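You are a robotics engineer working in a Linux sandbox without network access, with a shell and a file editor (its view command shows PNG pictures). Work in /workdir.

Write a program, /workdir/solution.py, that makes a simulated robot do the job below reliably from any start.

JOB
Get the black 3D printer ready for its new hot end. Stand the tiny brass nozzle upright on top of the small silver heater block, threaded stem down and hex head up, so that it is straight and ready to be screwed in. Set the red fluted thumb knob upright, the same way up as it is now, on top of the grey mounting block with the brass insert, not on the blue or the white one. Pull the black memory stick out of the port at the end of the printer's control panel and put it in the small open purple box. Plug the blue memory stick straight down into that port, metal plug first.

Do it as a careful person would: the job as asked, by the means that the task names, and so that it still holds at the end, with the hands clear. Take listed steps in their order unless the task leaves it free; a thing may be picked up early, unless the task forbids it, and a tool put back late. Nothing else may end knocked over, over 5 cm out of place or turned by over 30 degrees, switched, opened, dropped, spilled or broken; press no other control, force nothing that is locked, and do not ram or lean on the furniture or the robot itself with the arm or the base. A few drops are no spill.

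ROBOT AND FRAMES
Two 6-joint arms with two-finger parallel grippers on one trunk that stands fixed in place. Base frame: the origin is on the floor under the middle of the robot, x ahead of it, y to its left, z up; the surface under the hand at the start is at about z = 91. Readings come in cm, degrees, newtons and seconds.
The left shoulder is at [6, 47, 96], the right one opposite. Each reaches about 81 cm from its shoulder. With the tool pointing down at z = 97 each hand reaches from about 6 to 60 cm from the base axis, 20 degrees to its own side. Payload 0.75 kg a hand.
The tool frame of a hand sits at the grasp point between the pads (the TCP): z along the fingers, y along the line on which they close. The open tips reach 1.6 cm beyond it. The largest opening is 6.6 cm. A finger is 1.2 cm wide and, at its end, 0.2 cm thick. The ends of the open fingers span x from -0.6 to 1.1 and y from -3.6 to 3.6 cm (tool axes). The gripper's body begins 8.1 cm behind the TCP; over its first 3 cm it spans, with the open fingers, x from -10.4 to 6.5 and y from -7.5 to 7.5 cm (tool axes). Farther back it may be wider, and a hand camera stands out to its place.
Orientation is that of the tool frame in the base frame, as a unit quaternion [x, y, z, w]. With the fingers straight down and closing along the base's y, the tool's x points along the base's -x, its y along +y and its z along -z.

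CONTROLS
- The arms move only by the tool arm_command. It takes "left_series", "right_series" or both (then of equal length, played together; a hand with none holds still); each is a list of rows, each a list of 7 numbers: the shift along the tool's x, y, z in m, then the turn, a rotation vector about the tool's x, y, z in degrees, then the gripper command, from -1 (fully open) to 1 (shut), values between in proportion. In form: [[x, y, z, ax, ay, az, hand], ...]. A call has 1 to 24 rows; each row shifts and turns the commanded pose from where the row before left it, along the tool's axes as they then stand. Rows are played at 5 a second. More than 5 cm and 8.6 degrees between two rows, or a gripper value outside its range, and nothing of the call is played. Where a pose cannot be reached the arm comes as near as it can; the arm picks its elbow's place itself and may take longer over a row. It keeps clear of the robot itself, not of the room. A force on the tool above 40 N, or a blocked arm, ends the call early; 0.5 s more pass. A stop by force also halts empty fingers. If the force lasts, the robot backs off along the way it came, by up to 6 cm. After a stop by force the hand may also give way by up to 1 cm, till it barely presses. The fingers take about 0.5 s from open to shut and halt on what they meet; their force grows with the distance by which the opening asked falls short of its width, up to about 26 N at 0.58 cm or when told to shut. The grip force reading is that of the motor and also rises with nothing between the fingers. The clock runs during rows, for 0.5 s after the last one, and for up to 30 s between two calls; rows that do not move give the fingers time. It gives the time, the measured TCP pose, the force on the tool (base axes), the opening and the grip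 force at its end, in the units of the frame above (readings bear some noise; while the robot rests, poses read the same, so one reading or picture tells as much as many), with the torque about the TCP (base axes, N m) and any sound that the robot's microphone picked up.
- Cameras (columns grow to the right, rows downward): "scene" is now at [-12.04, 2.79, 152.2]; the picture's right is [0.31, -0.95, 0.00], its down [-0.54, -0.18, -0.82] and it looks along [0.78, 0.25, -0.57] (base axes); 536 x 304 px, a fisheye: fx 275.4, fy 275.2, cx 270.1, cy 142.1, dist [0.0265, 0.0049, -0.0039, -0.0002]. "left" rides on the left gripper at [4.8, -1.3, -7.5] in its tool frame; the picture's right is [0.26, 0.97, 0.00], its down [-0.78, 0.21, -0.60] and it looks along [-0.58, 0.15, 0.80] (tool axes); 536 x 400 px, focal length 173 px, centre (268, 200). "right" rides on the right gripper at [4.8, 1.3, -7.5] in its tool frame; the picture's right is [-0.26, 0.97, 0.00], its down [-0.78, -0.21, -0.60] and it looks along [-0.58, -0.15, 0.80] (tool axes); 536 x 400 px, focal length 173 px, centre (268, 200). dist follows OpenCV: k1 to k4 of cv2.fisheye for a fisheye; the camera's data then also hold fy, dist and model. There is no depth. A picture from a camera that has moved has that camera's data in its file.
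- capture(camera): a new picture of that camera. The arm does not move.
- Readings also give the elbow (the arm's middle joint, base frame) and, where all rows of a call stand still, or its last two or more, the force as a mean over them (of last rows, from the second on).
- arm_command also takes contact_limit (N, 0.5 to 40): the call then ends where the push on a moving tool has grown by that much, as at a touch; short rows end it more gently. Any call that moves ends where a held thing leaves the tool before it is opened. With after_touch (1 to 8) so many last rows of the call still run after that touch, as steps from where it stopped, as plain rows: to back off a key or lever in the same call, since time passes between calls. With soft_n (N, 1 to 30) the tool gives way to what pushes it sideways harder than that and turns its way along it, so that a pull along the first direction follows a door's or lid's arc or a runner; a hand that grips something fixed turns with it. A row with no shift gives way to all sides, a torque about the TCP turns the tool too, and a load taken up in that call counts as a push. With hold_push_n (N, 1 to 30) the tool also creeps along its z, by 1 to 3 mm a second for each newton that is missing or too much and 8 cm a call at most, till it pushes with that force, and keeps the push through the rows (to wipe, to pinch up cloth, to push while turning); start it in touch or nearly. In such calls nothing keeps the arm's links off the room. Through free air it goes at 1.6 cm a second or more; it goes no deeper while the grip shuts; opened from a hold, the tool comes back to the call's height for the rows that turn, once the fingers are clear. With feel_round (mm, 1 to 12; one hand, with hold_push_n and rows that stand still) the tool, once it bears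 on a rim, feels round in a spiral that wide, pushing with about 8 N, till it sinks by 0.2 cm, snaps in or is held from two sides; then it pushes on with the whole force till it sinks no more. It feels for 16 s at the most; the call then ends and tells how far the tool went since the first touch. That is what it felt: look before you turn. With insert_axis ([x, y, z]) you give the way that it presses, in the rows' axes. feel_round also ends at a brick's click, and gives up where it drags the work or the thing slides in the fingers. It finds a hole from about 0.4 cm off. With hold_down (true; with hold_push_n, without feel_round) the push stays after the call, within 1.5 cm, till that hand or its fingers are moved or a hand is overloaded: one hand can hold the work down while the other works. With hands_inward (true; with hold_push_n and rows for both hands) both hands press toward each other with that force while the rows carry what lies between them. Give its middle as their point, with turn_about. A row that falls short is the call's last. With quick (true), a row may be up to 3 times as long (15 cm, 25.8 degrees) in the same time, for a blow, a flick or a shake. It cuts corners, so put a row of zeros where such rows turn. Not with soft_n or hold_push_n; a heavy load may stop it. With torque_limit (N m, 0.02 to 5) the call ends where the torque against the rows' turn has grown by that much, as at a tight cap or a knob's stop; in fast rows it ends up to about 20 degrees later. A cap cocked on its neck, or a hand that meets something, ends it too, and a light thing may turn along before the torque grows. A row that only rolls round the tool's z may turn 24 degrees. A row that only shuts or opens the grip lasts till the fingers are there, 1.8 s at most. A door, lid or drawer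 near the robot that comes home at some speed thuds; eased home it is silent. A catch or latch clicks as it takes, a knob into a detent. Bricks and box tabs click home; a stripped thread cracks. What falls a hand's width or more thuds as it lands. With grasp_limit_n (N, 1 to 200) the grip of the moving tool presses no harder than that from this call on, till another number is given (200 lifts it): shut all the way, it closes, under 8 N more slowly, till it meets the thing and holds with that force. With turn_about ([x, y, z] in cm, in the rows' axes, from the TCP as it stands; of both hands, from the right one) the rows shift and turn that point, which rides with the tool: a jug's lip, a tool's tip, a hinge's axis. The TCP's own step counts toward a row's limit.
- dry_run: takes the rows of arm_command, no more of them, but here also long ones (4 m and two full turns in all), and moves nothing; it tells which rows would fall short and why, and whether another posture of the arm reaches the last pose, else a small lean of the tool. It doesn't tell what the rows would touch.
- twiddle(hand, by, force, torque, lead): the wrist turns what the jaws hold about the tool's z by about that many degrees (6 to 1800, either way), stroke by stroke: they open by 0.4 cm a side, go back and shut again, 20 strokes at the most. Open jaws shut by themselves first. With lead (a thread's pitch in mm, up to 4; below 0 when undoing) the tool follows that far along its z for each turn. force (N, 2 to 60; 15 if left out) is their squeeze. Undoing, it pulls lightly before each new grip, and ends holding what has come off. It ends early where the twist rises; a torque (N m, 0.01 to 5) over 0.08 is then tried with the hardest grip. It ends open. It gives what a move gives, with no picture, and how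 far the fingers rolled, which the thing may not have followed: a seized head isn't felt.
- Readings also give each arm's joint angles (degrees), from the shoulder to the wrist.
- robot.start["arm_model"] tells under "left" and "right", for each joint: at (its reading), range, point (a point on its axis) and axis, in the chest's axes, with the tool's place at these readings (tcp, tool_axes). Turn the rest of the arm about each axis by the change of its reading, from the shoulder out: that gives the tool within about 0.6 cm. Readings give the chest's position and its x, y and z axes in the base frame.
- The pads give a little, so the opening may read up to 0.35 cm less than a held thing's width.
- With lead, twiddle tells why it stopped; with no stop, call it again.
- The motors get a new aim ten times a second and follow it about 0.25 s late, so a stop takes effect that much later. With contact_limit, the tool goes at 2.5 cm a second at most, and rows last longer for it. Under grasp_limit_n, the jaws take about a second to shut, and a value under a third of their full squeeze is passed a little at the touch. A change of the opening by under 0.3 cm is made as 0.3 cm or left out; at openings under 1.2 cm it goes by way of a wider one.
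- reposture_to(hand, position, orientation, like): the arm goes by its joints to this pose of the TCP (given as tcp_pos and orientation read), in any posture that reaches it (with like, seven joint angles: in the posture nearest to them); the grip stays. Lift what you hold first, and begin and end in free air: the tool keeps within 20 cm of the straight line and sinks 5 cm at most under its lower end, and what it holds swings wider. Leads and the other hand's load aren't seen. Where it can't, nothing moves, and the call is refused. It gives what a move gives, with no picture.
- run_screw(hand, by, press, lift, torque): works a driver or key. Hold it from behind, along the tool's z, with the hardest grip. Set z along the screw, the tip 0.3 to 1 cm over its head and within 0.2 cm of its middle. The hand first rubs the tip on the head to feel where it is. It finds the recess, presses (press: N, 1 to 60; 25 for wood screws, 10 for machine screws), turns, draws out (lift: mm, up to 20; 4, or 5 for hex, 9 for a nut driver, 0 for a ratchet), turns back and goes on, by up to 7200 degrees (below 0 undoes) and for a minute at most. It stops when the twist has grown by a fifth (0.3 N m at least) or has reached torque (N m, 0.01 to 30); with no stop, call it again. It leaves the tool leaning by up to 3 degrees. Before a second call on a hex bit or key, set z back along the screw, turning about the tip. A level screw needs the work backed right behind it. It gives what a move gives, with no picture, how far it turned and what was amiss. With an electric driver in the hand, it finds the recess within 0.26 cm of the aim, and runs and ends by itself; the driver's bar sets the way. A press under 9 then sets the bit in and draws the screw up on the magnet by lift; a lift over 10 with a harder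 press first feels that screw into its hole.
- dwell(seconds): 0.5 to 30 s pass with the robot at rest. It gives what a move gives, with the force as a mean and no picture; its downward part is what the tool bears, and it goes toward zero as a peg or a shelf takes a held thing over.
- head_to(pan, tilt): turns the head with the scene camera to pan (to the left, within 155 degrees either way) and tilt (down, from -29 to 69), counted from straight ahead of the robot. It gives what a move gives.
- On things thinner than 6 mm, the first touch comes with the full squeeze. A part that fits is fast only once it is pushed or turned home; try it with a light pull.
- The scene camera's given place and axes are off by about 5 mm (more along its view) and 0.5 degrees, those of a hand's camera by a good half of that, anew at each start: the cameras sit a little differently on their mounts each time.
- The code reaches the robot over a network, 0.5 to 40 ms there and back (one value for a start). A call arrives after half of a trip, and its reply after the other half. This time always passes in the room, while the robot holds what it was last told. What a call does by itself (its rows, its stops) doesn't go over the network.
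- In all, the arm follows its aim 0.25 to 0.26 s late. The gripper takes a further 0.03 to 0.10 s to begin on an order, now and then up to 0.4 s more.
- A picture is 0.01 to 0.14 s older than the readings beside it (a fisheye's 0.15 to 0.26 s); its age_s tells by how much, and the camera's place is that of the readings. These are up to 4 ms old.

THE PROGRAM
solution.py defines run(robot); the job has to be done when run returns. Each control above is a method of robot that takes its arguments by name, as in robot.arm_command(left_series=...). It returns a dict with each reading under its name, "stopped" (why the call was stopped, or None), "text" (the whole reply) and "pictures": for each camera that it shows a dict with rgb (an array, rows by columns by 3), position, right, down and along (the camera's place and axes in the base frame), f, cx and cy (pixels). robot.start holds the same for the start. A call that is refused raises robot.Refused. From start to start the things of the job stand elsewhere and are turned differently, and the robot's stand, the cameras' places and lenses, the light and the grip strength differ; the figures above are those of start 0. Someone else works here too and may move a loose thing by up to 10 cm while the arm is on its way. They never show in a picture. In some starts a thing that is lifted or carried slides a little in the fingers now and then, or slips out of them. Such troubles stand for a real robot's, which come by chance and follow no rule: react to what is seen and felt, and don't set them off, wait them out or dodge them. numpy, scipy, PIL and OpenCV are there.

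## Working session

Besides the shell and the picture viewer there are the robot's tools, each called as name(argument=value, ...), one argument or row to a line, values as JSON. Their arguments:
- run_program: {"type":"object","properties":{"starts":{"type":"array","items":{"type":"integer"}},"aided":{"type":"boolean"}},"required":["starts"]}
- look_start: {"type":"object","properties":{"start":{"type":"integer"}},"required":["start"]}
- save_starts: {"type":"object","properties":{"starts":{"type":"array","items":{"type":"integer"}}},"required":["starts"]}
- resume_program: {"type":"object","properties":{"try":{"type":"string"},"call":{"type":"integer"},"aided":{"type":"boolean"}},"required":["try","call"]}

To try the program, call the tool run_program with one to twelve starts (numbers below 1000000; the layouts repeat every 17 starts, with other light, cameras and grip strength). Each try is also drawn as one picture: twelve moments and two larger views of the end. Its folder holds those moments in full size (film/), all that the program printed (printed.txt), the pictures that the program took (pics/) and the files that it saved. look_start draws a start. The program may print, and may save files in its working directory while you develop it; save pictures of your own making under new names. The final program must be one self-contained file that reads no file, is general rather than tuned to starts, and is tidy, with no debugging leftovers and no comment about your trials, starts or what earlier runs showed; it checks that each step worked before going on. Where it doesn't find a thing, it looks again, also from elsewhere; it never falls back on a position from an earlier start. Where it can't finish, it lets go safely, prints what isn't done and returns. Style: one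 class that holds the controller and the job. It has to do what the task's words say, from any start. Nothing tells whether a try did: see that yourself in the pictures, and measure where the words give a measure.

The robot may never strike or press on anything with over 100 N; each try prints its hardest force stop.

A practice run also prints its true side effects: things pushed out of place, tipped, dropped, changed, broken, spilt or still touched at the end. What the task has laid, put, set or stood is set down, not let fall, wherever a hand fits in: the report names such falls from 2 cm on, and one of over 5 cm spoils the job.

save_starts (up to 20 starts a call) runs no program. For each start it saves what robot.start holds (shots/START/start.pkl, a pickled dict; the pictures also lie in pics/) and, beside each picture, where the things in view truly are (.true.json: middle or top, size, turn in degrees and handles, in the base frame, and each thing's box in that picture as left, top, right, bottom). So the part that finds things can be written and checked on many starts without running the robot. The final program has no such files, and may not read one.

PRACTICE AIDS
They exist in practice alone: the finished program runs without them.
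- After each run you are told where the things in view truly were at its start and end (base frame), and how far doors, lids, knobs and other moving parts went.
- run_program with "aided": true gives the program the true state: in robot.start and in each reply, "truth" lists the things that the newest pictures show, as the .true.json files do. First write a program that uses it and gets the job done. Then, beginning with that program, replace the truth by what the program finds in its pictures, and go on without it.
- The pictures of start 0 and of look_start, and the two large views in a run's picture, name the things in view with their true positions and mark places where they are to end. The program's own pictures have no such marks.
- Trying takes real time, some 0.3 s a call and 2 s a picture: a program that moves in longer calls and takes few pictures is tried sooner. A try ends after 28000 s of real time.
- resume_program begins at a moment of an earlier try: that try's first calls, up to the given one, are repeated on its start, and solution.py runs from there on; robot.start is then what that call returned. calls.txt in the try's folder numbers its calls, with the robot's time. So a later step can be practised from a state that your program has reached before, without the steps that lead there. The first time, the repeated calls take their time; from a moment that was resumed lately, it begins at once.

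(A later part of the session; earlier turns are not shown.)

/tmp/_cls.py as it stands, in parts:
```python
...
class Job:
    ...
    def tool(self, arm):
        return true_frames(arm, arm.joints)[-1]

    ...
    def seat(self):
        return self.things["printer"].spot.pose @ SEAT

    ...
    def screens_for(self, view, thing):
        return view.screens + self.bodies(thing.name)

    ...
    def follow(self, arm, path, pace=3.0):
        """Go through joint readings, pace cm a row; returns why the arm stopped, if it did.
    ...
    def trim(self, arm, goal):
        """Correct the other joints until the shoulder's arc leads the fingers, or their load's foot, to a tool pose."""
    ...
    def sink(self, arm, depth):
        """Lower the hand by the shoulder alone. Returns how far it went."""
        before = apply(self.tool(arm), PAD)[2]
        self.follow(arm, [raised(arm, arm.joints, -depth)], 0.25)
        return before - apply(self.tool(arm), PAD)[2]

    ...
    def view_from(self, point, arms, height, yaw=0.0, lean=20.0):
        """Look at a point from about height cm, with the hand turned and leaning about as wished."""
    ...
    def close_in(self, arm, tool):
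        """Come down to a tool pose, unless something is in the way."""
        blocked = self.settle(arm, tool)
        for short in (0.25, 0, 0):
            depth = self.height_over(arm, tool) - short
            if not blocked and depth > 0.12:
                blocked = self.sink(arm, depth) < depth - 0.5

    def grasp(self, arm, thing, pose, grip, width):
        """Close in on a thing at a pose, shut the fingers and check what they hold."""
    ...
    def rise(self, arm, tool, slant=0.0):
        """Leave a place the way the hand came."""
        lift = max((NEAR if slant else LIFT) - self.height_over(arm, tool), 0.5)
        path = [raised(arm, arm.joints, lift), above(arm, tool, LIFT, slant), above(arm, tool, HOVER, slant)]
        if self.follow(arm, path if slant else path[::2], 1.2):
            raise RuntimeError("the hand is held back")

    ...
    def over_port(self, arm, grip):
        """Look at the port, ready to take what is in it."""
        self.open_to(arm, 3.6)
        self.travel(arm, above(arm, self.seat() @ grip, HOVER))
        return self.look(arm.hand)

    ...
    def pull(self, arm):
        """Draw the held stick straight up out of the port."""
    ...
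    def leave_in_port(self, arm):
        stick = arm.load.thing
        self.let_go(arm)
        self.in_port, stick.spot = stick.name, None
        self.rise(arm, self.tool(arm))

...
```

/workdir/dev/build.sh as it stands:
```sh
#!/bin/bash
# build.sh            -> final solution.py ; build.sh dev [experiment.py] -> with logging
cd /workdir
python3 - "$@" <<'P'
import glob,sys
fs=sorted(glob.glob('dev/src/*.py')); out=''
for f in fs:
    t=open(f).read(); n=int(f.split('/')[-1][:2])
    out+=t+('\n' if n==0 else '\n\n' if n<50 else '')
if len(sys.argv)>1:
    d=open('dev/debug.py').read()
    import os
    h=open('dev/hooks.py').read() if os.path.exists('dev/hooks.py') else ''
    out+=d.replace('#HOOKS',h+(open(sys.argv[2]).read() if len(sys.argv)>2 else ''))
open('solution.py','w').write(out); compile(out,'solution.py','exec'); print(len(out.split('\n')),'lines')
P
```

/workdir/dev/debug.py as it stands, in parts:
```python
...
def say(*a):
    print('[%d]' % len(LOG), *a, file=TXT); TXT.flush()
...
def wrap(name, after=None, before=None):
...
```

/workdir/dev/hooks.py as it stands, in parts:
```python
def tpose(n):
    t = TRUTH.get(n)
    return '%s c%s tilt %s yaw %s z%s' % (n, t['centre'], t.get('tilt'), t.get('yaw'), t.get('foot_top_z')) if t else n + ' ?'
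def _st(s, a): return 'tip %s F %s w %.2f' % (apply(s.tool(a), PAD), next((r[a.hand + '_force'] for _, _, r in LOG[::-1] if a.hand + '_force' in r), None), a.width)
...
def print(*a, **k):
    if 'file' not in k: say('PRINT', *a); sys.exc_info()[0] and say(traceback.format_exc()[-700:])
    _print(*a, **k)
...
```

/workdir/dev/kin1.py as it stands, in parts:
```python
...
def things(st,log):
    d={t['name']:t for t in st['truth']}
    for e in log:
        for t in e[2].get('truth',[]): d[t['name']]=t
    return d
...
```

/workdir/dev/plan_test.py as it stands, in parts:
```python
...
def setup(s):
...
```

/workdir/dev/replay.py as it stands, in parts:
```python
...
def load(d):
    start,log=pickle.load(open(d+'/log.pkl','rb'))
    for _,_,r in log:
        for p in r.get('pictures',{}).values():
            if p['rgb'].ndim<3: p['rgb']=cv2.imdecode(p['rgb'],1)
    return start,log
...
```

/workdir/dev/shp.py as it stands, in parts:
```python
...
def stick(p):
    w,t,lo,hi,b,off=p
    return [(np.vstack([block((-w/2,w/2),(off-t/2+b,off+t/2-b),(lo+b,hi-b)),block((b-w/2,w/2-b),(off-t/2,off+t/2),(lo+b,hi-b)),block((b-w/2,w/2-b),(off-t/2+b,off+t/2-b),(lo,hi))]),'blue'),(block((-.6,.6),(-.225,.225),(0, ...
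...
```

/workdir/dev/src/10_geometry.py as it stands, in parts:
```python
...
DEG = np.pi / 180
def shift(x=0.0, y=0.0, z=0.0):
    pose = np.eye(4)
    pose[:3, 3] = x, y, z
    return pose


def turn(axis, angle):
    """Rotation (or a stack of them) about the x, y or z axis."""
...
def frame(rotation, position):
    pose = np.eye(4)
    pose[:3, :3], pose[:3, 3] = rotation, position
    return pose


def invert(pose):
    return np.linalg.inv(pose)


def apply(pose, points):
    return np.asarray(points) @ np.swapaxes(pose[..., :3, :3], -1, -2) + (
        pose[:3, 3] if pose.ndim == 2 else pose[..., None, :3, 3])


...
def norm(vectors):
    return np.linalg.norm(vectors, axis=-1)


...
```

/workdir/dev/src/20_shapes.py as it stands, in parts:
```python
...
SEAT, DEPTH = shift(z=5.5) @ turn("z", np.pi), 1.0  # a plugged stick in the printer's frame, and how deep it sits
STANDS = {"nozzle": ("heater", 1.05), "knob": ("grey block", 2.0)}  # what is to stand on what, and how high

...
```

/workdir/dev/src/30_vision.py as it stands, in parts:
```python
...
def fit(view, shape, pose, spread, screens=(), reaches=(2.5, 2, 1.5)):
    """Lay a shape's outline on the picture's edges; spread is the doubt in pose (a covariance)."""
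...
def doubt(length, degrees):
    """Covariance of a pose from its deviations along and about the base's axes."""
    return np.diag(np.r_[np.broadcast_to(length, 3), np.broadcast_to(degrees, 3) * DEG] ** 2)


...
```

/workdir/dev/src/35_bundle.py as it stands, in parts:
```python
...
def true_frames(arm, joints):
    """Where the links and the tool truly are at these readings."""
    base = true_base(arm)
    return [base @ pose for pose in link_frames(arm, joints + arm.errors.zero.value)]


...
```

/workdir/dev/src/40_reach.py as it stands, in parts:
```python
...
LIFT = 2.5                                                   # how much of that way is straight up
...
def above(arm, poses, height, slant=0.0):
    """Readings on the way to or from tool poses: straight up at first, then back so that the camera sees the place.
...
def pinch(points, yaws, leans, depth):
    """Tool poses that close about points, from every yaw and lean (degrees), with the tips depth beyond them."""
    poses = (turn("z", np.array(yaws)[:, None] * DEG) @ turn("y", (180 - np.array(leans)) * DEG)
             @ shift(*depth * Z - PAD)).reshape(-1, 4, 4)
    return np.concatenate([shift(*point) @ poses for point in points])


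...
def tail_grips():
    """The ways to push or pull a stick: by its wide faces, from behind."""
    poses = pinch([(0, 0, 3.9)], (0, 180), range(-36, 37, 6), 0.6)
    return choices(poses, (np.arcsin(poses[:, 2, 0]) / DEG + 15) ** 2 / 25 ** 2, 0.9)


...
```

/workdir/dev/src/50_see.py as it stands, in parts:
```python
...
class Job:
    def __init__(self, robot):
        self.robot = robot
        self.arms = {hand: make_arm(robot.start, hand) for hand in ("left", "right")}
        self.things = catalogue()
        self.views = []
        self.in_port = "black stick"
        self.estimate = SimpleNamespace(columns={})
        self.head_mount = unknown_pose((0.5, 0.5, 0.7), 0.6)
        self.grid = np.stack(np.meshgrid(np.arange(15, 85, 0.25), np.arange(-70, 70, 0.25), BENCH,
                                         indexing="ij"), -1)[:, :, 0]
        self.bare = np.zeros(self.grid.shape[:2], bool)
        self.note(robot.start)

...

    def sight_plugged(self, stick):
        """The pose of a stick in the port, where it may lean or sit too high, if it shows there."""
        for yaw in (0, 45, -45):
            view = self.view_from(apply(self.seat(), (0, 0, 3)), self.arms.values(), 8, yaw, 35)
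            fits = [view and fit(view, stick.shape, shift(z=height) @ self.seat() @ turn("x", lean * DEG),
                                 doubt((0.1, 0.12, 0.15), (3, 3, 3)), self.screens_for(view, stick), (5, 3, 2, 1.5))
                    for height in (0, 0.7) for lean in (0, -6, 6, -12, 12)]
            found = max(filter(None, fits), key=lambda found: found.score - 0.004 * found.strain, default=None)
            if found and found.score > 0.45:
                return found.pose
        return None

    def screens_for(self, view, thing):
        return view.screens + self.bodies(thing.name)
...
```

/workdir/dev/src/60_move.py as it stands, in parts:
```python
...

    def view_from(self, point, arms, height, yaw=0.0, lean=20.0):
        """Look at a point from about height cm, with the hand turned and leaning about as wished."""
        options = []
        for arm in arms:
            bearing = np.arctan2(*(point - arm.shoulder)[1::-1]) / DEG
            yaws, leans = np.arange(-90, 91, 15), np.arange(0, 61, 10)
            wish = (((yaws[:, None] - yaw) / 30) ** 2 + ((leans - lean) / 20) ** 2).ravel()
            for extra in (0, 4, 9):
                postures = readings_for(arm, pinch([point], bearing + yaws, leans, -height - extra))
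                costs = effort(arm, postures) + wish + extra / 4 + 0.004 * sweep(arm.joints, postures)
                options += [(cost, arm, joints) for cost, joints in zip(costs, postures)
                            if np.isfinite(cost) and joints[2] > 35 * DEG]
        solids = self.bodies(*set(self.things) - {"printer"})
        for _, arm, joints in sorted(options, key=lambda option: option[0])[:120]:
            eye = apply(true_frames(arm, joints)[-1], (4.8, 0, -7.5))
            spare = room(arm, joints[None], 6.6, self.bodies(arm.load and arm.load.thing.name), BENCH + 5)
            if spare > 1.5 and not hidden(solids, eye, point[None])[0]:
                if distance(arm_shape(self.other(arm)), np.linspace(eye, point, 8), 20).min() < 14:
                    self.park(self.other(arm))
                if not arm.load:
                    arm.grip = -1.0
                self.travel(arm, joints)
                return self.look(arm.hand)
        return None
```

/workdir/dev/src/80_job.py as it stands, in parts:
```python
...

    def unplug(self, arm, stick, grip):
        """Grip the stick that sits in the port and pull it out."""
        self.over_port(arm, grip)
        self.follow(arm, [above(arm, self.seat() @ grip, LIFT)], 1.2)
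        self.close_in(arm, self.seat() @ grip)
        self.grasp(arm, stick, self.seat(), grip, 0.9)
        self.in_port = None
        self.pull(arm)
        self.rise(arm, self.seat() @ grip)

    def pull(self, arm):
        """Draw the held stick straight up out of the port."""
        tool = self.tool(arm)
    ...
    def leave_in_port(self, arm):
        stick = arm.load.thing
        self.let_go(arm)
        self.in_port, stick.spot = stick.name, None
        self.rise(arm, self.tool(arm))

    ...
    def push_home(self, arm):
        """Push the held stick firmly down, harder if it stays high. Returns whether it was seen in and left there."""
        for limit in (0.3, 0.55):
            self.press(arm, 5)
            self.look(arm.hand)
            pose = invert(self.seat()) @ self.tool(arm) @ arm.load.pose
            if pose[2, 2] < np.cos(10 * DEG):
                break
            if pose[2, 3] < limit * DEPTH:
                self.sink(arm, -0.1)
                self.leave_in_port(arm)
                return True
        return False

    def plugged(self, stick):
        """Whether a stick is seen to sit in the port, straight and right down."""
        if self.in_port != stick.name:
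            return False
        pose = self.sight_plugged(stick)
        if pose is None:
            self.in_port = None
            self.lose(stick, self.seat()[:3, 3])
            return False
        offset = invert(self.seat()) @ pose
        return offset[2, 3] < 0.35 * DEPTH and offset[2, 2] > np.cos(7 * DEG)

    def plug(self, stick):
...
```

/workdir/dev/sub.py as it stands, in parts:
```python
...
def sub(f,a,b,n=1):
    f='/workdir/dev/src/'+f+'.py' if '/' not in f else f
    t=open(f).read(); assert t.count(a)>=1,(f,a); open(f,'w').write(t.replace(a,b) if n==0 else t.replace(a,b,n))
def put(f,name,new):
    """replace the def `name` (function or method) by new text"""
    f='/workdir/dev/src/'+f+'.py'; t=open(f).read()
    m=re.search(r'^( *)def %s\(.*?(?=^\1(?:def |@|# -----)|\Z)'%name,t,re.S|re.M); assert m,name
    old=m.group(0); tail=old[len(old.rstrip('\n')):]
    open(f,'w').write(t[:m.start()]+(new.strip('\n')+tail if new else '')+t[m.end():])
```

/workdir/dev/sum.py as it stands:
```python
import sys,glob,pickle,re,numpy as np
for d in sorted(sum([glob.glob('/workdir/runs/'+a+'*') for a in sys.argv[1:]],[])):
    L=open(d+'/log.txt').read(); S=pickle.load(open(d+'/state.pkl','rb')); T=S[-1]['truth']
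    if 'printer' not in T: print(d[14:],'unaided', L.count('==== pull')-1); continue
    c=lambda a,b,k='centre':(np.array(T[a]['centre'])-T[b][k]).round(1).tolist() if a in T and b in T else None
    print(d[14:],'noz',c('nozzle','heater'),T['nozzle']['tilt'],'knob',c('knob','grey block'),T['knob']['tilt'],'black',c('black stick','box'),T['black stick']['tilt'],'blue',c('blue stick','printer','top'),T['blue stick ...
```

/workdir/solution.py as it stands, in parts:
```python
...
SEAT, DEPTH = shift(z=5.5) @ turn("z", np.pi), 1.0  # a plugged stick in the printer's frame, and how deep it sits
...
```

```bash
cd /workdir; cat dev/debug.py; python3 dev/sum.py 018
```

```text
# ======== DEV ONLY ========
import pickle, time, traceback
np.set_printoptions(linewidth=200, suppress=True, precision=2)
TN = {'brass nozzle':'nozzle','heater block':'heater','red fluted knob':'knob','grey mounting block':'grey block','purple project box':'box','blue memory stick':'blue stick','black memory stick':'black stick','printer one stick port':'printer'}
LOG = []; TRUTH = {}; TXT = open('log.txt', 'w')
def say(*a):
    print('[%d]' % len(LOG), *a, file=TXT); TXT.flush()
class Spy:
    def __init__(s, r): s.r = r; s.start = r.start; s.Refused = r.Refused; s.t = 0; s.clock = 0; s.tr(r.start)
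    def tr(s, r):
        for t in r.get('truth', []):
            if t['name'] in TN: TRUTH[TN[t['name']]] = t
    def __getattr__(s, n):
        def f(**k):
            t = time.time(); r = getattr(s.r, n)(**k); s.t += time.time() - t; s.tr(r); s.clock = r.get('clock', s.clock)
            LOG.append((n, k, r))
            if r.get('stopped') or 'reach' in r.get('text', '') and n != 'dry_run': say('STOP', r['stopped'], r['text'][:160].split('\n')[0])
            return r
        return f
def terr(th, pose=None):
    t = TRUTH.get(th.name)
    if not t or (pose is None and not th.spot): return ''
    P = th.spot.pose if pose is None else pose
    if th.name == 'printer': return str((P[:2, 3] - t['top'][:2]).round(2))
    return str((apply(P, (0, 0, {'nozzle': 1., 'knob': 1., 'grey block': 1., 'heater': .55, 'box': 1.3}.get(th.name, 2.6))) - t['centre']).round(2))
def wrap(name, after=None, before=None):
    f = getattr(Job, name, None)
    if f is None: return
    def g(self, *a, **k):
        if before: before(self, *a, **k)
        r = f(self, *a, **k)
        if after: after(self, r, *a, **k)
        return r
    setattr(Job, name, g)
wrap('study', lambda s, v, *a: say('view', v.camera, 'F' * any(p is None for p, _ in v.sightings), ' '.join('%s%s%.2f%s' % (t.name[:4], '*' if t.seen is v else '-', t.merit, terr(t) if t.seen is v else '') for t in s.things.values() if t.spot)))
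STATE = []
wrap('study', lambda s, v, *a: hasattr(v, 'arm') and STATE.append(dict(call=len(LOG), camera=v.camera, pose=v.pose, tool=getattr(v, 'tool', None), screens=v.screens, width=v.arm and v.arm.width, truth=dict(TRUTH),
     load=v.arm and v.arm.load and (v.arm.load.thing.name, v.arm.load.pose), things={n: t.spot.pose for n, t in s.things.items() if t.spot})))
#HOOKS
def run(robot):
    spy = Spy(robot); t = time.time(); c = time.process_time(); job = Job(spy)
    try:
        (globals().get('experiment') or Job.run)(job)
    except Exception:
        traceback.print_exc(); say(traceback.format_exc())
    finally:
        print('calls %d pics %d clock %.0f real %.0f cpu %.0f' % (len(LOG), len(job.views), spy.clock, time.time() - t, time.process_time() - c))
        for h, a in job.arms.items(): say(h, 'zero', a.errors.zero.value / DEG, 'base', a.errors.base.value * [1, 1, 1, 57, 57, 57], 'mount', a.errors.mount.value * [1, 1, 1, 57, 57, 57])
        say('final', ' '.join('%s %.2f %s' % (t.name, t.merit, terr(t)) for t in job.things.values()))
        for _, _, r in LOG:
            for p in r.get('pictures', {}).values(): p['rgb'] = cv2.imencode('.png', p['rgb'])[1]
        pickle.dump((robot.start, LOG), open('log.pkl', 'wb')); pickle.dump(STATE, open('state.pkl', 'wb'))
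018_start40 noz [-0.2, 0.1, 1.6] 0 knob [0.0, 0.1, 2.0] 0 black [0.1, -0.2, 0.0] 90 blue [0.2, 0.0, 2.6] 3 -178.0 rim 1 trouble 0
018_start41 noz [0.0, -0.1, 1.6] 0 knob [0.0, 0.1, 2.0] 0 black [0.4, 0.3, 0.0] 90 blue [0.1, 0.1, 2.6] 2 -178.0 rim 2 trouble 0
018_start42 noz [-0.1, -0.1, 1.6] 0 knob [0.1, 0.0, 2.0] 0 black [-0.3, 0.1, 0.0] 90 blue [0.1, 0.0, 2.6] 1 -178.0 rim 0 trouble 0
018_start43 noz [-0.1, -0.1, 1.6] 0 knob [0.1, 0.0, 2.0] 0 black [0.6, -0.1, 0.0] 90 blue [0.3, 0.1, 2.7] 6 -180.0 rim 9 trouble 0
018_start44 noz [0.0, 0.1, 1.6] 0 knob [0.0, 0.0, 2.0] 0 black [-0.2, -0.1, 0.0] 90 blue [0.1, 0.0, 2.6] 2 -180.0 rim 0 trouble 0
018_start45 noz [0.1, 0.0, 1.6] 0 knob [0.0, 0.1, 2.0] 0 black [-0.1, -0.4, 0.0] 90 blue [0.1, 0.0, 2.6] 1 -179.0 rim 0 trouble 2
018_start46 noz [0.1, 0.1, 1.6] 0 knob [0.0, 0.0, 2.0] 0 black [-0.1, -0.3, 0.0] 90 blue [0.0, 0.1, 2.6] 1 -178.0 rim 6 trouble 0
018_start47 noz [-0.1, 0.2, 1.6] 0 knob [0.1, 0.0, 2.0] 0 black [0.3, 0.4, 0.0] 90 blue [-0.1, 0.1, 2.6] 4 -179.0 rim 6 trouble 0
018_start48 noz [0.0, -0.1, 1.6] 0 knob [-0.1, 0.1, 2.0] 0 black [0.1, -0.3, 0.0] 90 blue [0.1, 0.1, 2.6] 1 -178.0 rim 2 trouble 0
018_start49 noz [0.0, 0.0, 1.6] 0 knob [-0.1, 0.1, 2.0] 0 black [-0.4, -0.6, 0.0] 90 blue [0.0, 0.0, 2.6] 1 -180.0 rim 2 trouble 0
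018_start50 noz [0.0, 0.1, 1.6] 0 knob [0.1, 0.0, 2.0] 0 black [0.1, 0.1, 0.0] 90 blue [0.1, 0.1, 2.6] 2 -178.0 rim 1 trouble 1
018_start51 noz [0.2, -0.1, 1.6] 0 knob [0.0, 0.2, 2.0] 0 black [0.5, 0.0, 0.0] 90 blue [0.1, 0.0, 2.6] 1 -178.0 rim 0 trouble 1
```

```bash
cd /workdir; cat dev/sub.py; cat dev/mock.py; cat dev/plan_test.py | head -50; cat dev/replay.py
```

```text
import re
def sub(f,a,b,n=1):
    f='/workdir/dev/src/'+f+'.py' if '/' not in f else f
    t=open(f).read(); assert t.count(a)>=1,(f,a); open(f,'w').write(t.replace(a,b) if n==0 else t.replace(a,b,n))
def put(f,name,new):
    """replace the def `name` (function or method) by new text"""
    f='/workdir/dev/src/'+f+'.py'; t=open(f).read()
    m=re.search(r'^( *)def %s\(.*?(?=^\1(?:def |@|# -----)|\Z)'%name,t,re.S|re.M); assert m,name
    old=m.group(0); tail=old[len(old.rstrip('\n')):]
    open(f,'w').write(t[:m.start()]+(new.strip('\n')+tail if new else '')+t[m.end():])
# python3 dev/mock.py START [exp.py]: kinematic smoke test with perfect sight (no pictures)
import sys; _a=sys.argv[:]; __name__='x'; exec(open('/workdir/dev/plan_test.py').read())
os.makedirs('/tmp/rp',exist_ok=True); os.chdir('/tmp/rp')
job=setup(int(_a[1])); REAL={n:t.spot.pose for n,t in job.things.items() if t.spot}
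class Mock:
    class Refused(Exception): pass
    def __init__(s): s.start=job.robot.start; s.w={h:6.6 for h in job.arms}; s.p={h:forward(a,a.home) for h,a in job.arms.items()}; s.hold={}
    def reply(s):
        r=dict(stopped=None,text='',pictures={},clock=0)
        for h,a in job.arms.items():
            r.update({h+'_orientation':Rotation.from_matrix(s.p[h][:3,:3]).as_quat(),h+'_tcp_pos':s.p[h][:3,3],h+'_grip_width':s.w[h],h+'_force':np.zeros(3),h+'_torque':np.zeros(3)})
        return r
    def arm_command(s,**k):
        for h in job.arms:
            for row in k.get(h+'_series',[]):
                assert len(row)==7 and all(type(x) is float for x in row) and np.isfinite(row).all(),row
                assert norm(np.array(row[:3]))<=.05 and norm(np.array(row[3:6]))<=8.6,row
                s.p[h]=s.p[h]@from_twist(np.array(row[:6])*np.repeat((100,DEG),3)); s.w[h]=3.3*(1-row[6])
                if h in s.hold:
                    n,rel,w=s.hold[h]; REAL[n]=s.p[h]@rel
                    if s.w[h]>w:
                        del s.hold[h]
                        if n in STANDS and REAL[n][2,3]<93.5: REAL[n]=REAL[n].copy(); REAL[n][2,3]=BENCH+(STANDS[n][1] if norm((REAL[n]-REAL[STANDS[n][0]])[:2,3])<1 else 0); s.fix=n
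                elif s.w[h]<.3:
                    for n,P in REAL.items():
                        if n in('nozzle','knob','blue stick','black stick') and h not in s.hold and norm(apply(P,job.things[n].centre)-apply(s.p[h],PAD))<2.6:
                            rel=invert(s.p[h])@P; s.hold[h]=(n,rel,{'nozzle':.7,'knob':3.7}.get(n,1.7 if abs(rel[1,0])>.5 else .8))
                if h in s.hold: s.w[h]=s.hold[h][2]
        json.dumps(k)
        return s.reply()
    def __getattr__(s,n): return lambda **k: s.reply()
REAL['black stick']=REAL['printer']@SEAT
SLACK[:]=0; DROOP[:]=0
def study(s,cam,pic):
    v=SimpleNamespace(camera=cam,sightings=[],pose=np.eye(4),screens=[]); s.views.append(v); held=[a.load.thing.name for a in s.arms.values() if a.load]
    for n,t in s.things.items():
        if n==s.in_port: continue
        if not t.spot and n not in held: t.spot=spot(REAL[n])
        if t.spot and n in STANDS and t.merit<SURE: t.spot=spot(REAL[n])
        if t.spot: t.merit=1.; t.seen=v; t.last_place=apply(t.spot.pose,t.centre)
    for a in s.arms.values():
        if a.load: a.load.seen=SimpleNamespace(support=1,strain=0,score=1,pose=s.tool(a)@a.load.pose)
    return v
Job.sight_port=lambda s,v: None if any(norm((REAL[n]-s.seat())[:3,3])<1.5 and not s.holder(s.things[n]) for n in ('black stick','blue stick')) else s.seat()
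Job.sight_plugged=lambda s,t: s.view_from(apply(s.seat(),(0,0,3)),s.arms.values(),8,0,35) and s.seat()
Job.stowed=lambda s,t: norm((REAL['black stick']-REAL['box'])[:3,3])<4
Job.study=study; Job.look=lambda s,c: s.study(c,None)
exec(open('/workdir/dev/debug.py').read().replace('#HOOKS',open('/workdir/dev/hooks.py').read()+(open('/workdir/'+_a[2]).read() if len(_a)>2 else '')))
job.robot=Spy(Mock()); job.note(job.robot.r.reply()); t=time.process_time()
(globals().get('experiment') or Job.run)(job)
print('calls',len(LOG),'views',len(job.views),'cpu %.1f'%(time.process_time()-t),{n:P[:3,3] for n,P in REAL.items()})
exec(open('/workdir/dev/lib.py').read())
NOZ={0:(1.7,2.2),3:(-10.4,15.5),5:(-15,19.8),6:(-13.4,16),8:(-7.6,12),14:(-10.8,23.5)}
def setup(s):
    st=pickle.load(open(f'/workdir/shots/{s}/start.pkl','rb'))
    job=Job(SimpleNamespace(start=st)); T={}
    for f in glob.glob(f'/workdir/shots/{s}/**/*.true.json',recursive=True):
        for t in json.load(open(f))['things']:
            if t['name'] in NAMES: T[NAMES[t['name']]]=t
    P=truth_pose(T['printer']); job.things['printer'].spot=spot(P)
    for k,n in (('knob','knob'),('heater','heater'),('mount','grey block'),('box','box'),('nozzle','nozzle')):
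        if k in T: job.things[n].spot=spot(truth_pose(T[k]))
    job.things['blue stick'].spot=spot(P@shift(-.6,31.7,.45)@turn('z',70*DEG)@turn('x',np.pi/2)@shift(z=-2.6))
    if 'nozzle' not in T: job.things['nozzle'].spot=spot(P@shift(*NOZ.get(s,(-5,15))))

    x,y,_=np.moveaxis(apply(invert(P),job.grid),-1,0); job.bare=(x>-16)&(x<22)&(y>-8)&(y<42)
    for a in job.arms.values(): a.joints=a.home
    return job
def show(p,pose):
    if not p: return 'None'
    d=lambda T:'lean %.0f az %.0f xz %.1f'%(np.arccos(-T[2,2])/DEG,np.arctan2(T[1,2],T[0,2])/DEG,T[2,0])
    return '%s %.1f [%s]->[%s]'%(p.arm.hand,p.cost,d(pose@p.grip),d(p.goal@p.grip))
if __name__=='__main__':
  for s in map(int,sys.argv[1:]):
    job=setup(s)
    for n,(st,top) in STANDS.items():
        th=job.things[n]; t=time.time(); g=on(job.things[st].spot.pose,upright(top)); arms=list(job.arms.values())
        p=job.plan(th,th.spot.pose,grips_of(n),g,arms); o=show(p,th.spot.pose)+' %.1fs'%(time.time()-t)
        if not p or p.cost>9:
            p=job.plan_relay(th,grips_of(n),g,arms); o+=' RELAY '+show(p,th.spot.pose)+(str(p.goal[:2,3]) if p else '')+' %.1fs'%(time.time()-t)
        print(s,n,o)
        if p: th.spot=spot(g.poses[0])
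# exec(open('/workdir/dev/replay.py').read()); job = replay(rundir, stop_view=None)
exec(open('/workdir/dev/lib.py').read())
_cwd=os.getcwd(); os.makedirs('/tmp/rp',exist_ok=True); os.chdir('/tmp/rp')
exec(open('/workdir/dev/debug.py').read().replace('#HOOKS',open('/workdir/dev/hooks.py').read() if os.path.exists('/workdir/dev/hooks.py') else ''))
os.chdir(_cwd)
class Done(BaseException): pass
def load(d):
    start,log=pickle.load(open(d+'/log.pkl','rb'))
    for _,_,r in log:
        for p in r.get('pictures',{}).values():
            if p['rgb'].ndim<3: p['rgb']=cv2.imdecode(p['rgb'],1)
    return start,log
class Fake:
    class Refused(Exception): pass
    def __init__(s,d,stop=None):
        s.start,s.log=load(d); s.i=0; s.last=s.start; s.stop=stop; s.job=None
    def __getattr__(s,n):
        def f(**k):
            if s.i>=len(s.log) or (s.stop is not None and s.i>=s.stop): raise Done()
            if n=='capture':
                while s.log[s.i][0]!='capture':
                    s.last=s.log[s.i][2]; s.job.note(s.last); s.i+=1
                    if s.i>=len(s.log): raise Done()
                if s.log[s.i][1]!=k: print('replay diverged at',s.i); raise Done()
            elif s.log[s.i][0]=='capture': return s.last
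            r=s.log[s.i][2]; s.i+=1
            if n!='capture': s.last=r
            return r
        return f
IMG={}
def _keep(s,v,*a): IMG[id(v)]=v.image; v.call=len(LOG)
wrap('study',_keep)
def replay(d,stop=None,fn=None,echo=False):
    global TXT
    LOG.clear(); TRUTH.clear(); IMG.clear(); TXT=sys.stdout if echo else open('/tmp/rp/log.txt','w')
    fk=Fake(d,stop); job=Job(Spy(fk)); fk.job=job
    try: (fn or Job.run)(job)
    except Done: pass
    for v in job.views: v.image=IMG[id(v)]
    return job
def views(d):
    start,log=load(d); out=[]
    for s in pickle.load(open(d+'/state.pkl','rb')):
        r=log[s['call']-1][2] if s['call'] else start
        v=make_view(s['camera'],r['pictures'][s['camera']]); vars(v).update(s); out.append(v)
    return out
```

```bash
cd /workdir; cat > /tmp/ed.py <<'E'
exec(open('/workdir/dev/sub.py').read())
sub('60_move','''    def view_from(self, point, arms, height, yaw=0.0, lean=20.0):
        """Look at a point from about height cm, with the hand turned and leaning about as wished."""
        options = []
        for arm in arms:
            bearing = np.arctan2(*(point - arm.shoulder)[1::-1]) / DEG
            yaws, leans = np.arange(-90, 91, 15), np.arange(0, 61, 10)
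            wish = (((yaws[:, None] - yaw) / 30) ** 2 + ((leans - lean) / 20) ** 2).ravel()
''','''    def view_from(self, point, arms, height, yaw=0.0, lean=20.0, heading=None):
        """Look at a point from about height cm, with the hand turned and leaning about as wished.

        Its turn is either a yaw from the arm's own direction or a heading in the base frame.
        """
        options = []
        for arm in arms:
            bearing = np.arctan2(*(point - arm.shoulder)[1::-1]) / DEG
            yaws, leans = np.arange(-90, 91, 15), np.arange(0, 61, 10)
            astray = yaws - (yaw if heading is None else heading - bearing)
            wish = ((astray[:, None] / 30) ** 2 + ((leans - lean) / 20) ** 2).ravel()
''')
E
python3 /tmp/ed.py
cat > /tmp/t.py <<'E'
import sys; __name__='x'; exec(open('/workdir/dev/plan_test.py').read())
for s in (0,5,9,10,11):
    job=setup(s); job.in_port='blue stick'; job.things['blue stick'].spot=None
    for hd,ln,h in ((-90,50,8),(-90,55,11),(-45,45,8),(90,40,8)):
        got=[]
        job.travel=lambda a,q: got.append((a,q)); job.look=lambda h:True; job.park=lambda a:None
        p=apply(job.seat(),(0,0,3)); job.view_from(p,job.arms.values(),h,lean=ln,heading=hd)
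        if not got: print(s,hd,None); continue
        a,q=got[0]; eye=apply(true_frames(a,q)[-1],(4.8,0,-7.5)); d=p-eye
        print(s,(hd,ln,h),a.hand,'dist %.1f az %.0f elev %.0f'%(norm(d),np.arctan2(d[1],d[0])/DEG,np.arcsin(-d[2]/norm(d))/DEG),(q/DEG).round())
E
python3 /tmp/t.py
```

```text
0 (-90, 50, 8) left dist 17.7 az -70 elev 25 [-48.  36.  57. -26.  41.  34.]
0 (-90, 55, 11) left dist 20.6 az -85 elev 28 [-40.  40.  48. -39.  59.  55.]
0 (-45, 45, 8) left dist 17.7 az -55 elev 25 [-55.  34.  61.  -0.  35.   0.]
0 (90, 40, 8) right dist 21.6 az 43 elev 58 [43. 29. 45. -0. 86.  0.]
5 (-90, 50, 8) right dist 17.7 az -75 elev 25 [ 41.  45.  42. -48. 111. 105.]
5 (-90, 55, 11) right dist 20.6 az -60 elev 28 [ 46.  33.  58. -49. 101. 101.]
5 (-45, 45, 8) right dist 17.7 az -45 elev 35 [ 39.  21.  74. -40.  83.  88.]
5 (90, 40, 8) right dist 17.7 az 90 elev 55 [  3.  31.  50.  20.  98. -84.]
9 (-90, 50, 8) left dist 17.7 az -69 elev 15 [-47.  47.  48. -37.  33.  44.]
9 (-90, 55, 11) left dist 20.6 az -69 elev 18 [-45.  41.  56. -40.  33.  47.]
9 (-45, 45, 8) left dist 17.7 az -39 elev 15 [-61.  47.  48.  37.  33. -44.]
9 (90, 40, 8) right dist 21.6 az 51 elev 58 [ 32.  32.  40.   6.  89. -18.]
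10 (-90, 50, 8) right dist 17.7 az -66 elev 25 [ 51.  39.  54. -46. 109. 110.]
10 (-90, 55, 11) right dist 20.6 az -66 elev 28 [ 53.  41.  45. -47. 114. 107.]
10 (-45, 45, 8) right dist 17.7 az -36 elev 35 [ 49.  15.  81. -40.  82.  90.]
10 (90, 40, 8) right dist 17.7 az 54 elev 55 [ 16.  10.  77.  12.  77. -39.]
11 (-90, 50, 8) right dist 17.7 az -49 elev 25 [ 52.  40.  52. -49.  97.  98.]
11 (-90, 55, 11) left dist 24.5 az -58 elev 20 [-58.  49.  37.   0.  34.  -0.]
11 (-45, 45, 8) right dist 17.7 az -34 elev 35 [ 48.  27.  64. -40.  83.  85.]
11 (90, 40, 8) right dist 17.7 az 56 elev 55 [ 20.  24.  60.  12.  80. -37.]
```

```bash
cd /workdir; cat > /tmp/ed.py <<'E'
exec(open('/workdir/dev/sub.py').read())
put('50_see','sight_plugged','''
    def sight_plugged(self, stick):
        """The pose of a stick in the port, if it shows there. Seen from the side, lean and height can be told apart."""
        for heading in (-90, -45, 60):
            view = self.view_from(apply(self.seat(), TAIL), self.arms.values(), 8, lean=50, heading=heading)
            fits = [view and fit(view, stick.shape, shift(z=height) @ self.seat() @ turn("y", lean * DEG),
                                 doubt((0.12, 0.1, 0.2), (2, 4, 3)), self.screens_for(view, stick), (5, 3, 2, 1.5))
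                    for height in (0, 0.7) for lean in (0, -6, 6, -12, 12)]
            found = max(filter(None, fits), key=lambda found: found.score - 0.004 * found.strain, default=None)
            if found and found.score > 0.45:
                return found.pose
        return None
''')
sub('50_see','''        self.in_port = "black stick"
''','''        self.in_port, self.askew = "black stick", np.eye(4)
''')
sub('20_shapes','''STANDS =''','''TAIL = 3.9 * Z  # where a stick is held to be pushed or pulled
STANDS =''')
sub('40_reach','pinch([(0, 0, 3.9)], (0, 180)','pinch([TAIL], (0, 180)')
put('80_job','unplug','''
    def unplug(self, arm, stick, grip):
        """Grip the stick that sits in the port and pull it out."""
        self.over_port(arm, grip)
        pose = self.seat() @ self.askew
        self.follow(arm, [above(arm, pose @ grip, LIFT)], 1.2)
        self.close_in(arm, pose @ grip)
        self.grasp(arm, stick, pose, grip, 0.9)
        self.in_port = None
        self.pull(arm)
        self.rise(arm, pose @ grip)
''')
sub('80_job','''        self.in_port, stick.spot = stick.name, None
''','''        self.in_port, self.askew, stick.spot = stick.name, np.eye(4), None
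''')
sub('80_job','''                self.sink(arm, -0.1)
                self.leave_in_port(arm)
                return True
        return False
''','''                self.straighten(arm)
                self.leave_in_port(arm)
                return True
        return False

    def straighten(self, arm):
        """Ease the push, and bring the tail of the held stick over the middle of the port."""
        self.sink(arm, -0.1)
        offset = apply(self.tool(arm) @ arm.load.pose, TAIL) - apply(self.seat(), TAIL)
        self.trim(arm, shift(*-offset[:2]) @ self.tool(arm))
''')
sub('80_job','''        offset = invert(self.seat()) @ pose
        return offset[2, 3] < 0.35 * DEPTH and offset[2, 2] > np.cos(7 * DEG)
''','''        self.askew = invert(self.seat()) @ pose
        return self.askew[2, 3] < 0.3 * DEPTH and self.askew[2, 2] > np.cos(5.5 * DEG)
''')
E
python3 /tmp/ed.py
cat >> dev/hooks.py <<'E'
def _lean(s, a): return 'tail %s' % (apply(s.tool(a) @ a.load.pose, TAIL) - apply(s.seat(), TAIL))
wrap('straighten', lambda s, r, a: (s.robot.capture(camera='right'), say('straightened', _lean(s, a), _st(s, a), tpose('blue stick'))), lambda s, a: say('straighten', _lean(s, a), tpose('blue stick')))
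E
sed -i 's/8,0,35) and s.seat()/8,lean=50,heading=-90) and s.seat()/' dev/mock.py
python3 dev/mock.py 9 | tail -3; dev/build.sh dev; cp -r dev/src dev/bak4
```

```text
The printer is ready.
calls 134 views 37 cpu 9.2 {'printer': array([ 51. , -14.6,  91. ]), 'knob': array([59.57, -0.47, 93.  ]), 'box': array([ 38.9, -18.7,  91. ]), 'blue stick': array([ 50.71, -14.87,  91.59]), 'grey block': array([59.6, -0.5, 91. ]), 'nozzle': array([52.85,  7.74, 92.05]), 'heater': array([52.9,  7.7, 91. ]), 'black stick': array([ 41.14, -19.9 ,  90.87])}
1964 lines
```

run_program(
  starts=[43,47,45,50,30,26,46,52,53,54,55,56],
  aided=true,
)

```text
start 43: the program ran to its end; ended at 394 s after 241 calls; force stops 0; side effects: none; picture: runs/019_start43/film.png
truly, at the start (base frame, cm): heater block middle [52.9, 7.7, 91.5], turned -17.0 degrees; red fluted knob middle [38.2, 11.8, 92.0], turned 120.0 degrees; grey mounting block middle [59.6, -0.5, 92.0], turned -6.0 degrees; black memory stick middle [51.0, -14.6, 99.1], turned -180.0 degrees; purple project box middle [38.9, -18.7, 92.3], turned -26.0 degrees; blue memory stick middle [50.4, 17.1, 91.4], turned 70.0 degrees; printer one stick port top [51.0, -14.6, 96.5], turned -180.0 degrees; printer one front right levelling wheel middle [53.2, -30.3, 98.0], turned to 0.0 degrees (shut -180.0, open 180.0)
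truly, at the end (base frame, cm): red fluted knob middle [59.6, -0.4, 94.0], turned 95.0 degrees; grey mounting block middle [59.6, -0.5, 92.0], turned -6.0 degrees; black memory stick middle [39.2, -18.7, 92.3], turned -23.0 degrees; purple project box middle [38.9, -18.7, 92.3], turned -26.0 degrees; blue memory stick middle [51.2, -14.6, 99.1], turned -180.0 degrees; printer one stick port top [51.0, -14.6, 96.5], turned -180.0 degrees; printer two power button middle [23.3, -77.0, 102.8], slid to -0.0 (shut 0.0, open 0.2); printer one back right levelling wheel middle [53.2, -55.7, 98.0], turned to 0.0 degrees (shut -180.0, open 180.0); printer one front right levelling wheel middle [53.2, -30.3, 98.0], turned to 0.0 degrees (shut -180.0, open 180.0); printer two mode dial middle [8.5, -77.7, 104.0], turned to -0.0 degrees (shut 0.0, open 240.0); printer two start button middle [3.0, -77.6, 103.2], slid to -0.0 (shut 0.0, open 0.2); printer two stop button middle [-1.0, -76.8, 102.6], slid to -0.0 (shut 0.0, open 0.2); blank memory stick middle [63.0, 37.0, 93.6], turned 90.0 degrees
truly, parts that move: printer one front right levelling wheel turns from -180 (shut) to 180 (open) degrees: 0 at the start, 0 to 0 on the way, 0 at the end; printer two power button slides from 0 (shut) to 2 (open) mm: -0 at the start, -0 to -0 on the way, -0 at the end; printer one back right levelling wheel turns from -180 (shut) to 180 (open) degrees: 0 at the start, 0 to 0 on the way, 0 at the end; printer two mode dial turns from 0 (shut) to 240 (open) degrees: -0 at the start, -0 to -0 on the way, -0 at the end; printer two start button slides from 0 (shut) to 2 (open) mm: -0 at the start, -0 to -0 on the way, -0 at the end; printer two stop button slides from 0 (shut) to 2 (open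) mm: -0 at the start, -0 to -0 on the way, -0 at the end; printer one mode dial turns from 0 (shut) to 240 (open) degrees: -0 at the start, -0 to -0 on the way, -0 at the end; printer one bed slides from -90 (shut) to 70 (open) mm: 0 at the start, 0 to 0 on the way, 0 at the end
The printer is ready.
calls 241 pics 52 clock 394 real 623 cpu 37

start 47: the program ran to its end; ended at 340 s after 206 calls; force stops 0; side effects: none; picture: runs/019_start47/film.png
truly, at the start (base frame, cm): brass nozzle middle [34.3, 7.3, 92.0], turned -30.0 degrees; heater block middle [42.1, 12.7, 91.5], turned -132.0 degrees; red fluted knob middle [52.7, 15.8, 92.0], turned 8.0 degrees; grey mounting block middle [59.9, 4.2, 92.0], turned 49.0 degrees; black memory stick middle [46.0, -9.6, 99.1], turned -180.0 degrees; purple project box middle [33.4, -10.1, 92.3], turned 65.0 degrees; blue memory stick middle [45.4, 22.1, 91.4], turned 70.0 degrees; printer one stick port top [46.0, -9.6, 96.5], turned 180.0 degrees; printer one front right levelling wheel middle [48.2, -25.3, 98.0], turned to 0.0 degrees (shut -180.0, open 180.0); printer one mode dial middle [63.0, -7.2, 95.5], turned to -0.0 degrees (shut 0.0, open 240.0); blank memory stick middle [58.0, 42.0, 93.6], turned 90.0 degrees; printer one print head middle [61.1, -36.9, 122.7], slid to 0.0 (shut -13.0, open 14.0)
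truly, at the end (base frame, cm): red fluted knob middle [60.1, 4.1, 94.0], turned -25.0 degrees; grey mounting block middle [59.9, 4.2, 92.0], turned 49.0 degrees; black memory stick middle [33.2, -10.4, 92.3], turned -106.0 degrees; purple project box middle [33.4, -10.1, 92.3], turned 65.0 degrees; blue memory stick middle [46.1, -9.6, 99.1], turned -179.0 degrees; printer one stick port top [46.0, -9.6, 96.5], turned 180.0 degrees; printer two power button middle [18.3, -72.1, 102.8], slid to -0.0 (shut 0.0, open 0.2); printer one back right levelling wheel middle [48.2, -50.7, 98.0], turned to 0.0 degrees (shut -180.0, open 180.0); printer one front right levelling wheel middle [48.2, -25.3, 98.0], turned to 0.0 degrees (shut -180.0, open 180.0); printer two mode dial middle [3.5, -72.7, 104.0], turned to -0.0 degrees (shut 0.0, open 240.0); printer two start button middle [-2.0, -72.6, 103.2], slid to -0.0 (shut 0.0, open 0.2); blank memory stick middle [58.0, 42.0, 93.6], turned 90.0 degrees; printer two stop button middle [-6.0, -71.8, 102.6], slid to -0.0 (shut 0.0, open 0.2); printer one bed middle [61.0, -38.0, 100.1], slid to 0.0 (shut -9.0, open 7.0); printer one print head middle [61.1, -36.9, 122.7], slid to 0.0 (shut -13.0, open 14.0)
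truly, parts that move: printer one front right levelling wheel turns from -180 (shut) to 180 (open) degrees: 0 at the start, 0 to 0 on the way, 0 at the end; printer one mode dial turns from 0 (shut) to 240 (open) degrees: -0 at the start, -0 to -0 on the way, -0 at the end; printer one print head slides from -130 (shut) to 140 (open) mm: 0 at the start, 0 to 0 on the way, 0 at the end; printer two power button slides from 0 (shut) to 2 (open) mm: -0 at the start, -0 to -0 on the way, -0 at the end; printer two mode dial turns from 0 (shut) to 240 (open) degrees: -0 at the start, -0 to -0 on the way, -0 at the end; printer two start button slides from 0 (shut) to 2 (open) mm: -0 at the start, -0 to -0 on the way, -0 at the end; printer two stop button slides from 0 (shut) to 2 (open) mm: -0 at the start, -0 to -0 on the way, -0 at the end; printer one bed slides from -90 (shut) to 70 (open) mm: 0 at the start, 0 to 0 on the way, 0 at the end
The printer is ready.
calls 206 pics 43 clock 340 real 564 cpu 36

start 45: the program ran to its end; ended at 277 s after 171 calls; force stops 0; side effects: none; picture: runs/019_start45/film.png
truly, at the start (base frame, cm): heater block middle [60.7, -16.7, 91.5], turned 11.0 degrees; red fluted knob middle [57.5, 5.8, 92.0], turned 129.0 degrees; grey mounting block middle [64.4, -6.7, 92.0], turned 130.0 degrees; black memory stick middle [51.0, -24.6, 99.1], turned -180.0 degrees; purple project box middle [38.2, -32.4, 92.3], turned 82.0 degrees; blue memory stick middle [50.4, 7.1, 91.4], turned 70.0 degrees; printer one stick port top [51.0, -24.6, 96.5], turned 180.0 degrees; printer one front right levelling wheel middle [53.2, -40.3, 98.0], turned to 0.0 degrees (shut -180.0, open 180.0); printer one print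 head middle [66.1, -51.9, 122.7], slid to 0.0 (shut -13.0, open 14.0); printer one mode dial middle [68.0, -22.2, 95.5], turned to -0.0 degrees (shut 0.0, open 240.0); ball bearing middle [63.0, 35.0, 91.3], turned 90.0 degrees; orange gearbox gear middle [63.0, 60.0, 91.6], turned 90.0 degrees; blank memory stick middle [63.0, 27.0, 93.6], turned 90.0 degrees
truly, at the end (base frame, cm): heater block middle [60.7, -16.7, 91.5], turned 11.0 degrees; red fluted knob middle [64.6, -6.8, 94.0], turned 110.0 degrees; grey mounting block middle [64.4, -6.7, 92.0], turned 130.0 degrees; black memory stick middle [36.9, -32.4, 91.8], turned 174.0 degrees; purple project box middle [38.2, -32.4, 92.3], turned 82.0 degrees; blue memory stick middle [51.0, -24.6, 99.1], turned 180.0 degrees; printer one stick port top [51.0, -24.6, 96.5], turned 180.0 degrees; printer one front right levelling wheel middle [53.2, -40.3, 98.0], turned to 0.0 degrees (shut -180.0, open 180.0); printer one back right levelling wheel middle [53.2, -65.7, 98.0], turned to 0.0 degrees (shut -180.0, open 180.0)
truly, parts that move: printer one front right levelling wheel turns from -180 (shut) to 180 (open) degrees: 0 at the start, 0 to 0 on the way, 0 at the end; printer one print head slides from -130 (shut) to 140 (open) mm: 0 at the start, 0 to 0 on the way, 0 at the end; printer one mode dial turns from 0 (shut) to 240 (open) degrees: -0 at the start, -0 to -0 on the way, -0 at the end; printer one bed slides from -90 (shut) to 70 (open) mm: 0 at the start, 0 to 0 on the way, 0 at the end; printer one gantry slides from 0 (shut) to 360 (open) mm: 160 at the start, 160 to 160 on the way, 160 at the end; printer one stop button slides from 0 (shut) to 2 (open) mm: -0 at the start, -0 to -0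 on the way, -0 at the end; printer one start button slides from 0 (shut) to 2 (open) mm: -0 at the start, -0 to -0 on the way, -0 at the end; printer one power button slides from 0 (shut) to 2 (open) mm: -0 at the start, -0 to -0 on the way, -0 at the end
The printer is ready.
calls 171 pics 43 clock 277 real 452 cpu 29

start 50: the program ran to its end; ended at 385 s after 186 calls; force stops 0; side effects: nozzle tipped; picture: runs/019_start50/film.png
truly, at the start (base frame, cm): heater block middle [47.6, 2.1, 91.5], turned -81.0 degrees; red fluted knob middle [36.6, 20.5, 92.0], turned -38.0 degrees; grey mounting block middle [64.4, 18.0, 92.0], turned -167.0 degrees; black memory stick middle [46.0, -9.6, 99.1], turned -180.0 degrees; purple project box middle [34.2, -11.5, 92.3], turned 43.0 degrees; blue memory stick middle [45.4, 22.1, 91.4], turned 70.0 degrees; printer one stick port top [46.0, -9.6, 96.5], turned 180.0 degrees; printer one back right levelling wheel middle [48.2, -50.7, 98.0], turned to 0.0 degrees (shut -180.0, open 180.0); printer two power button middle [18.3, -72.1, 102.8], slid to -0.0 (shut 0.0, open 0.2); printer one front right levelling wheel middle [48.2, -25.3, 98.0], turned to 0.0 degrees (shut -180.0, open 180.0); printer one print head middle [61.1, -36.9, 122.7], slid to 0.0 (shut -13.0, open 14.0); printer one bed middle [61.0, -38.0, 100.1], slid to 0.0 (shut -9.0, open 7.0); printer one gantry middle [67.9, -39.0, 123.1], slid to 16.0 (shut 0.0, open 36.0); printer two start button middle [-2.0, -72.6, 103.2], slid to -0.0 (shut 0.0, open 0.2)
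truly, at the end (base frame, cm): heater block middle [47.6, 2.1, 91.5], turned -81.0 degrees; red fluted knob middle [64.5, 18.1, 94.0], turned 35.0 degrees; grey mounting block middle [64.4, 18.0, 92.0], turned -167.0 degrees; black memory stick middle [34.5, -11.2, 92.3], turned 32.0 degrees; purple project box middle [34.2, -11.5, 92.3], turned 43.0 degrees; blue memory stick middle [46.1, -9.6, 99.1], turned 180.0 degrees; printer one stick port top [46.0, -9.6, 96.5], turned 180.0 degrees; printer two power button middle [18.3, -72.1, 102.8], slid to -0.0 (shut 0.0, open 0.2); printer one back right levelling wheel middle [48.2, -50.7, 98.0], turned to 0.0 degrees (shut -180.0, open 180.0); printer one front right levelling wheel middle [48.2, -25.3, 98.0], turned to 0.0 degrees (shut -180.0, open 180.0); printer two mode dial middle [3.5, -72.7, 104.0], turned to -0.0 degrees (shut 0.0, open 240.0); printer two start button middle [-2.0, -72.6, 103.2], slid to -0.0 (shut 0.0, open 0.2); blank memory stick middle [58.0, 42.0, 93.6], turned 90.0 degrees; printer two stop button middle [-6.0, -71.8, 102.6], slid to -0.0 (shut 0.0, open 0.2); printer one bed middle [61.0, -38.0, 100.1], slid to 0.0 (shut -9.0, open 7.0); printer one print head middle [61.1, -36.9, 122.7], slid to 0.0 (shut -13.0, open 14.0)
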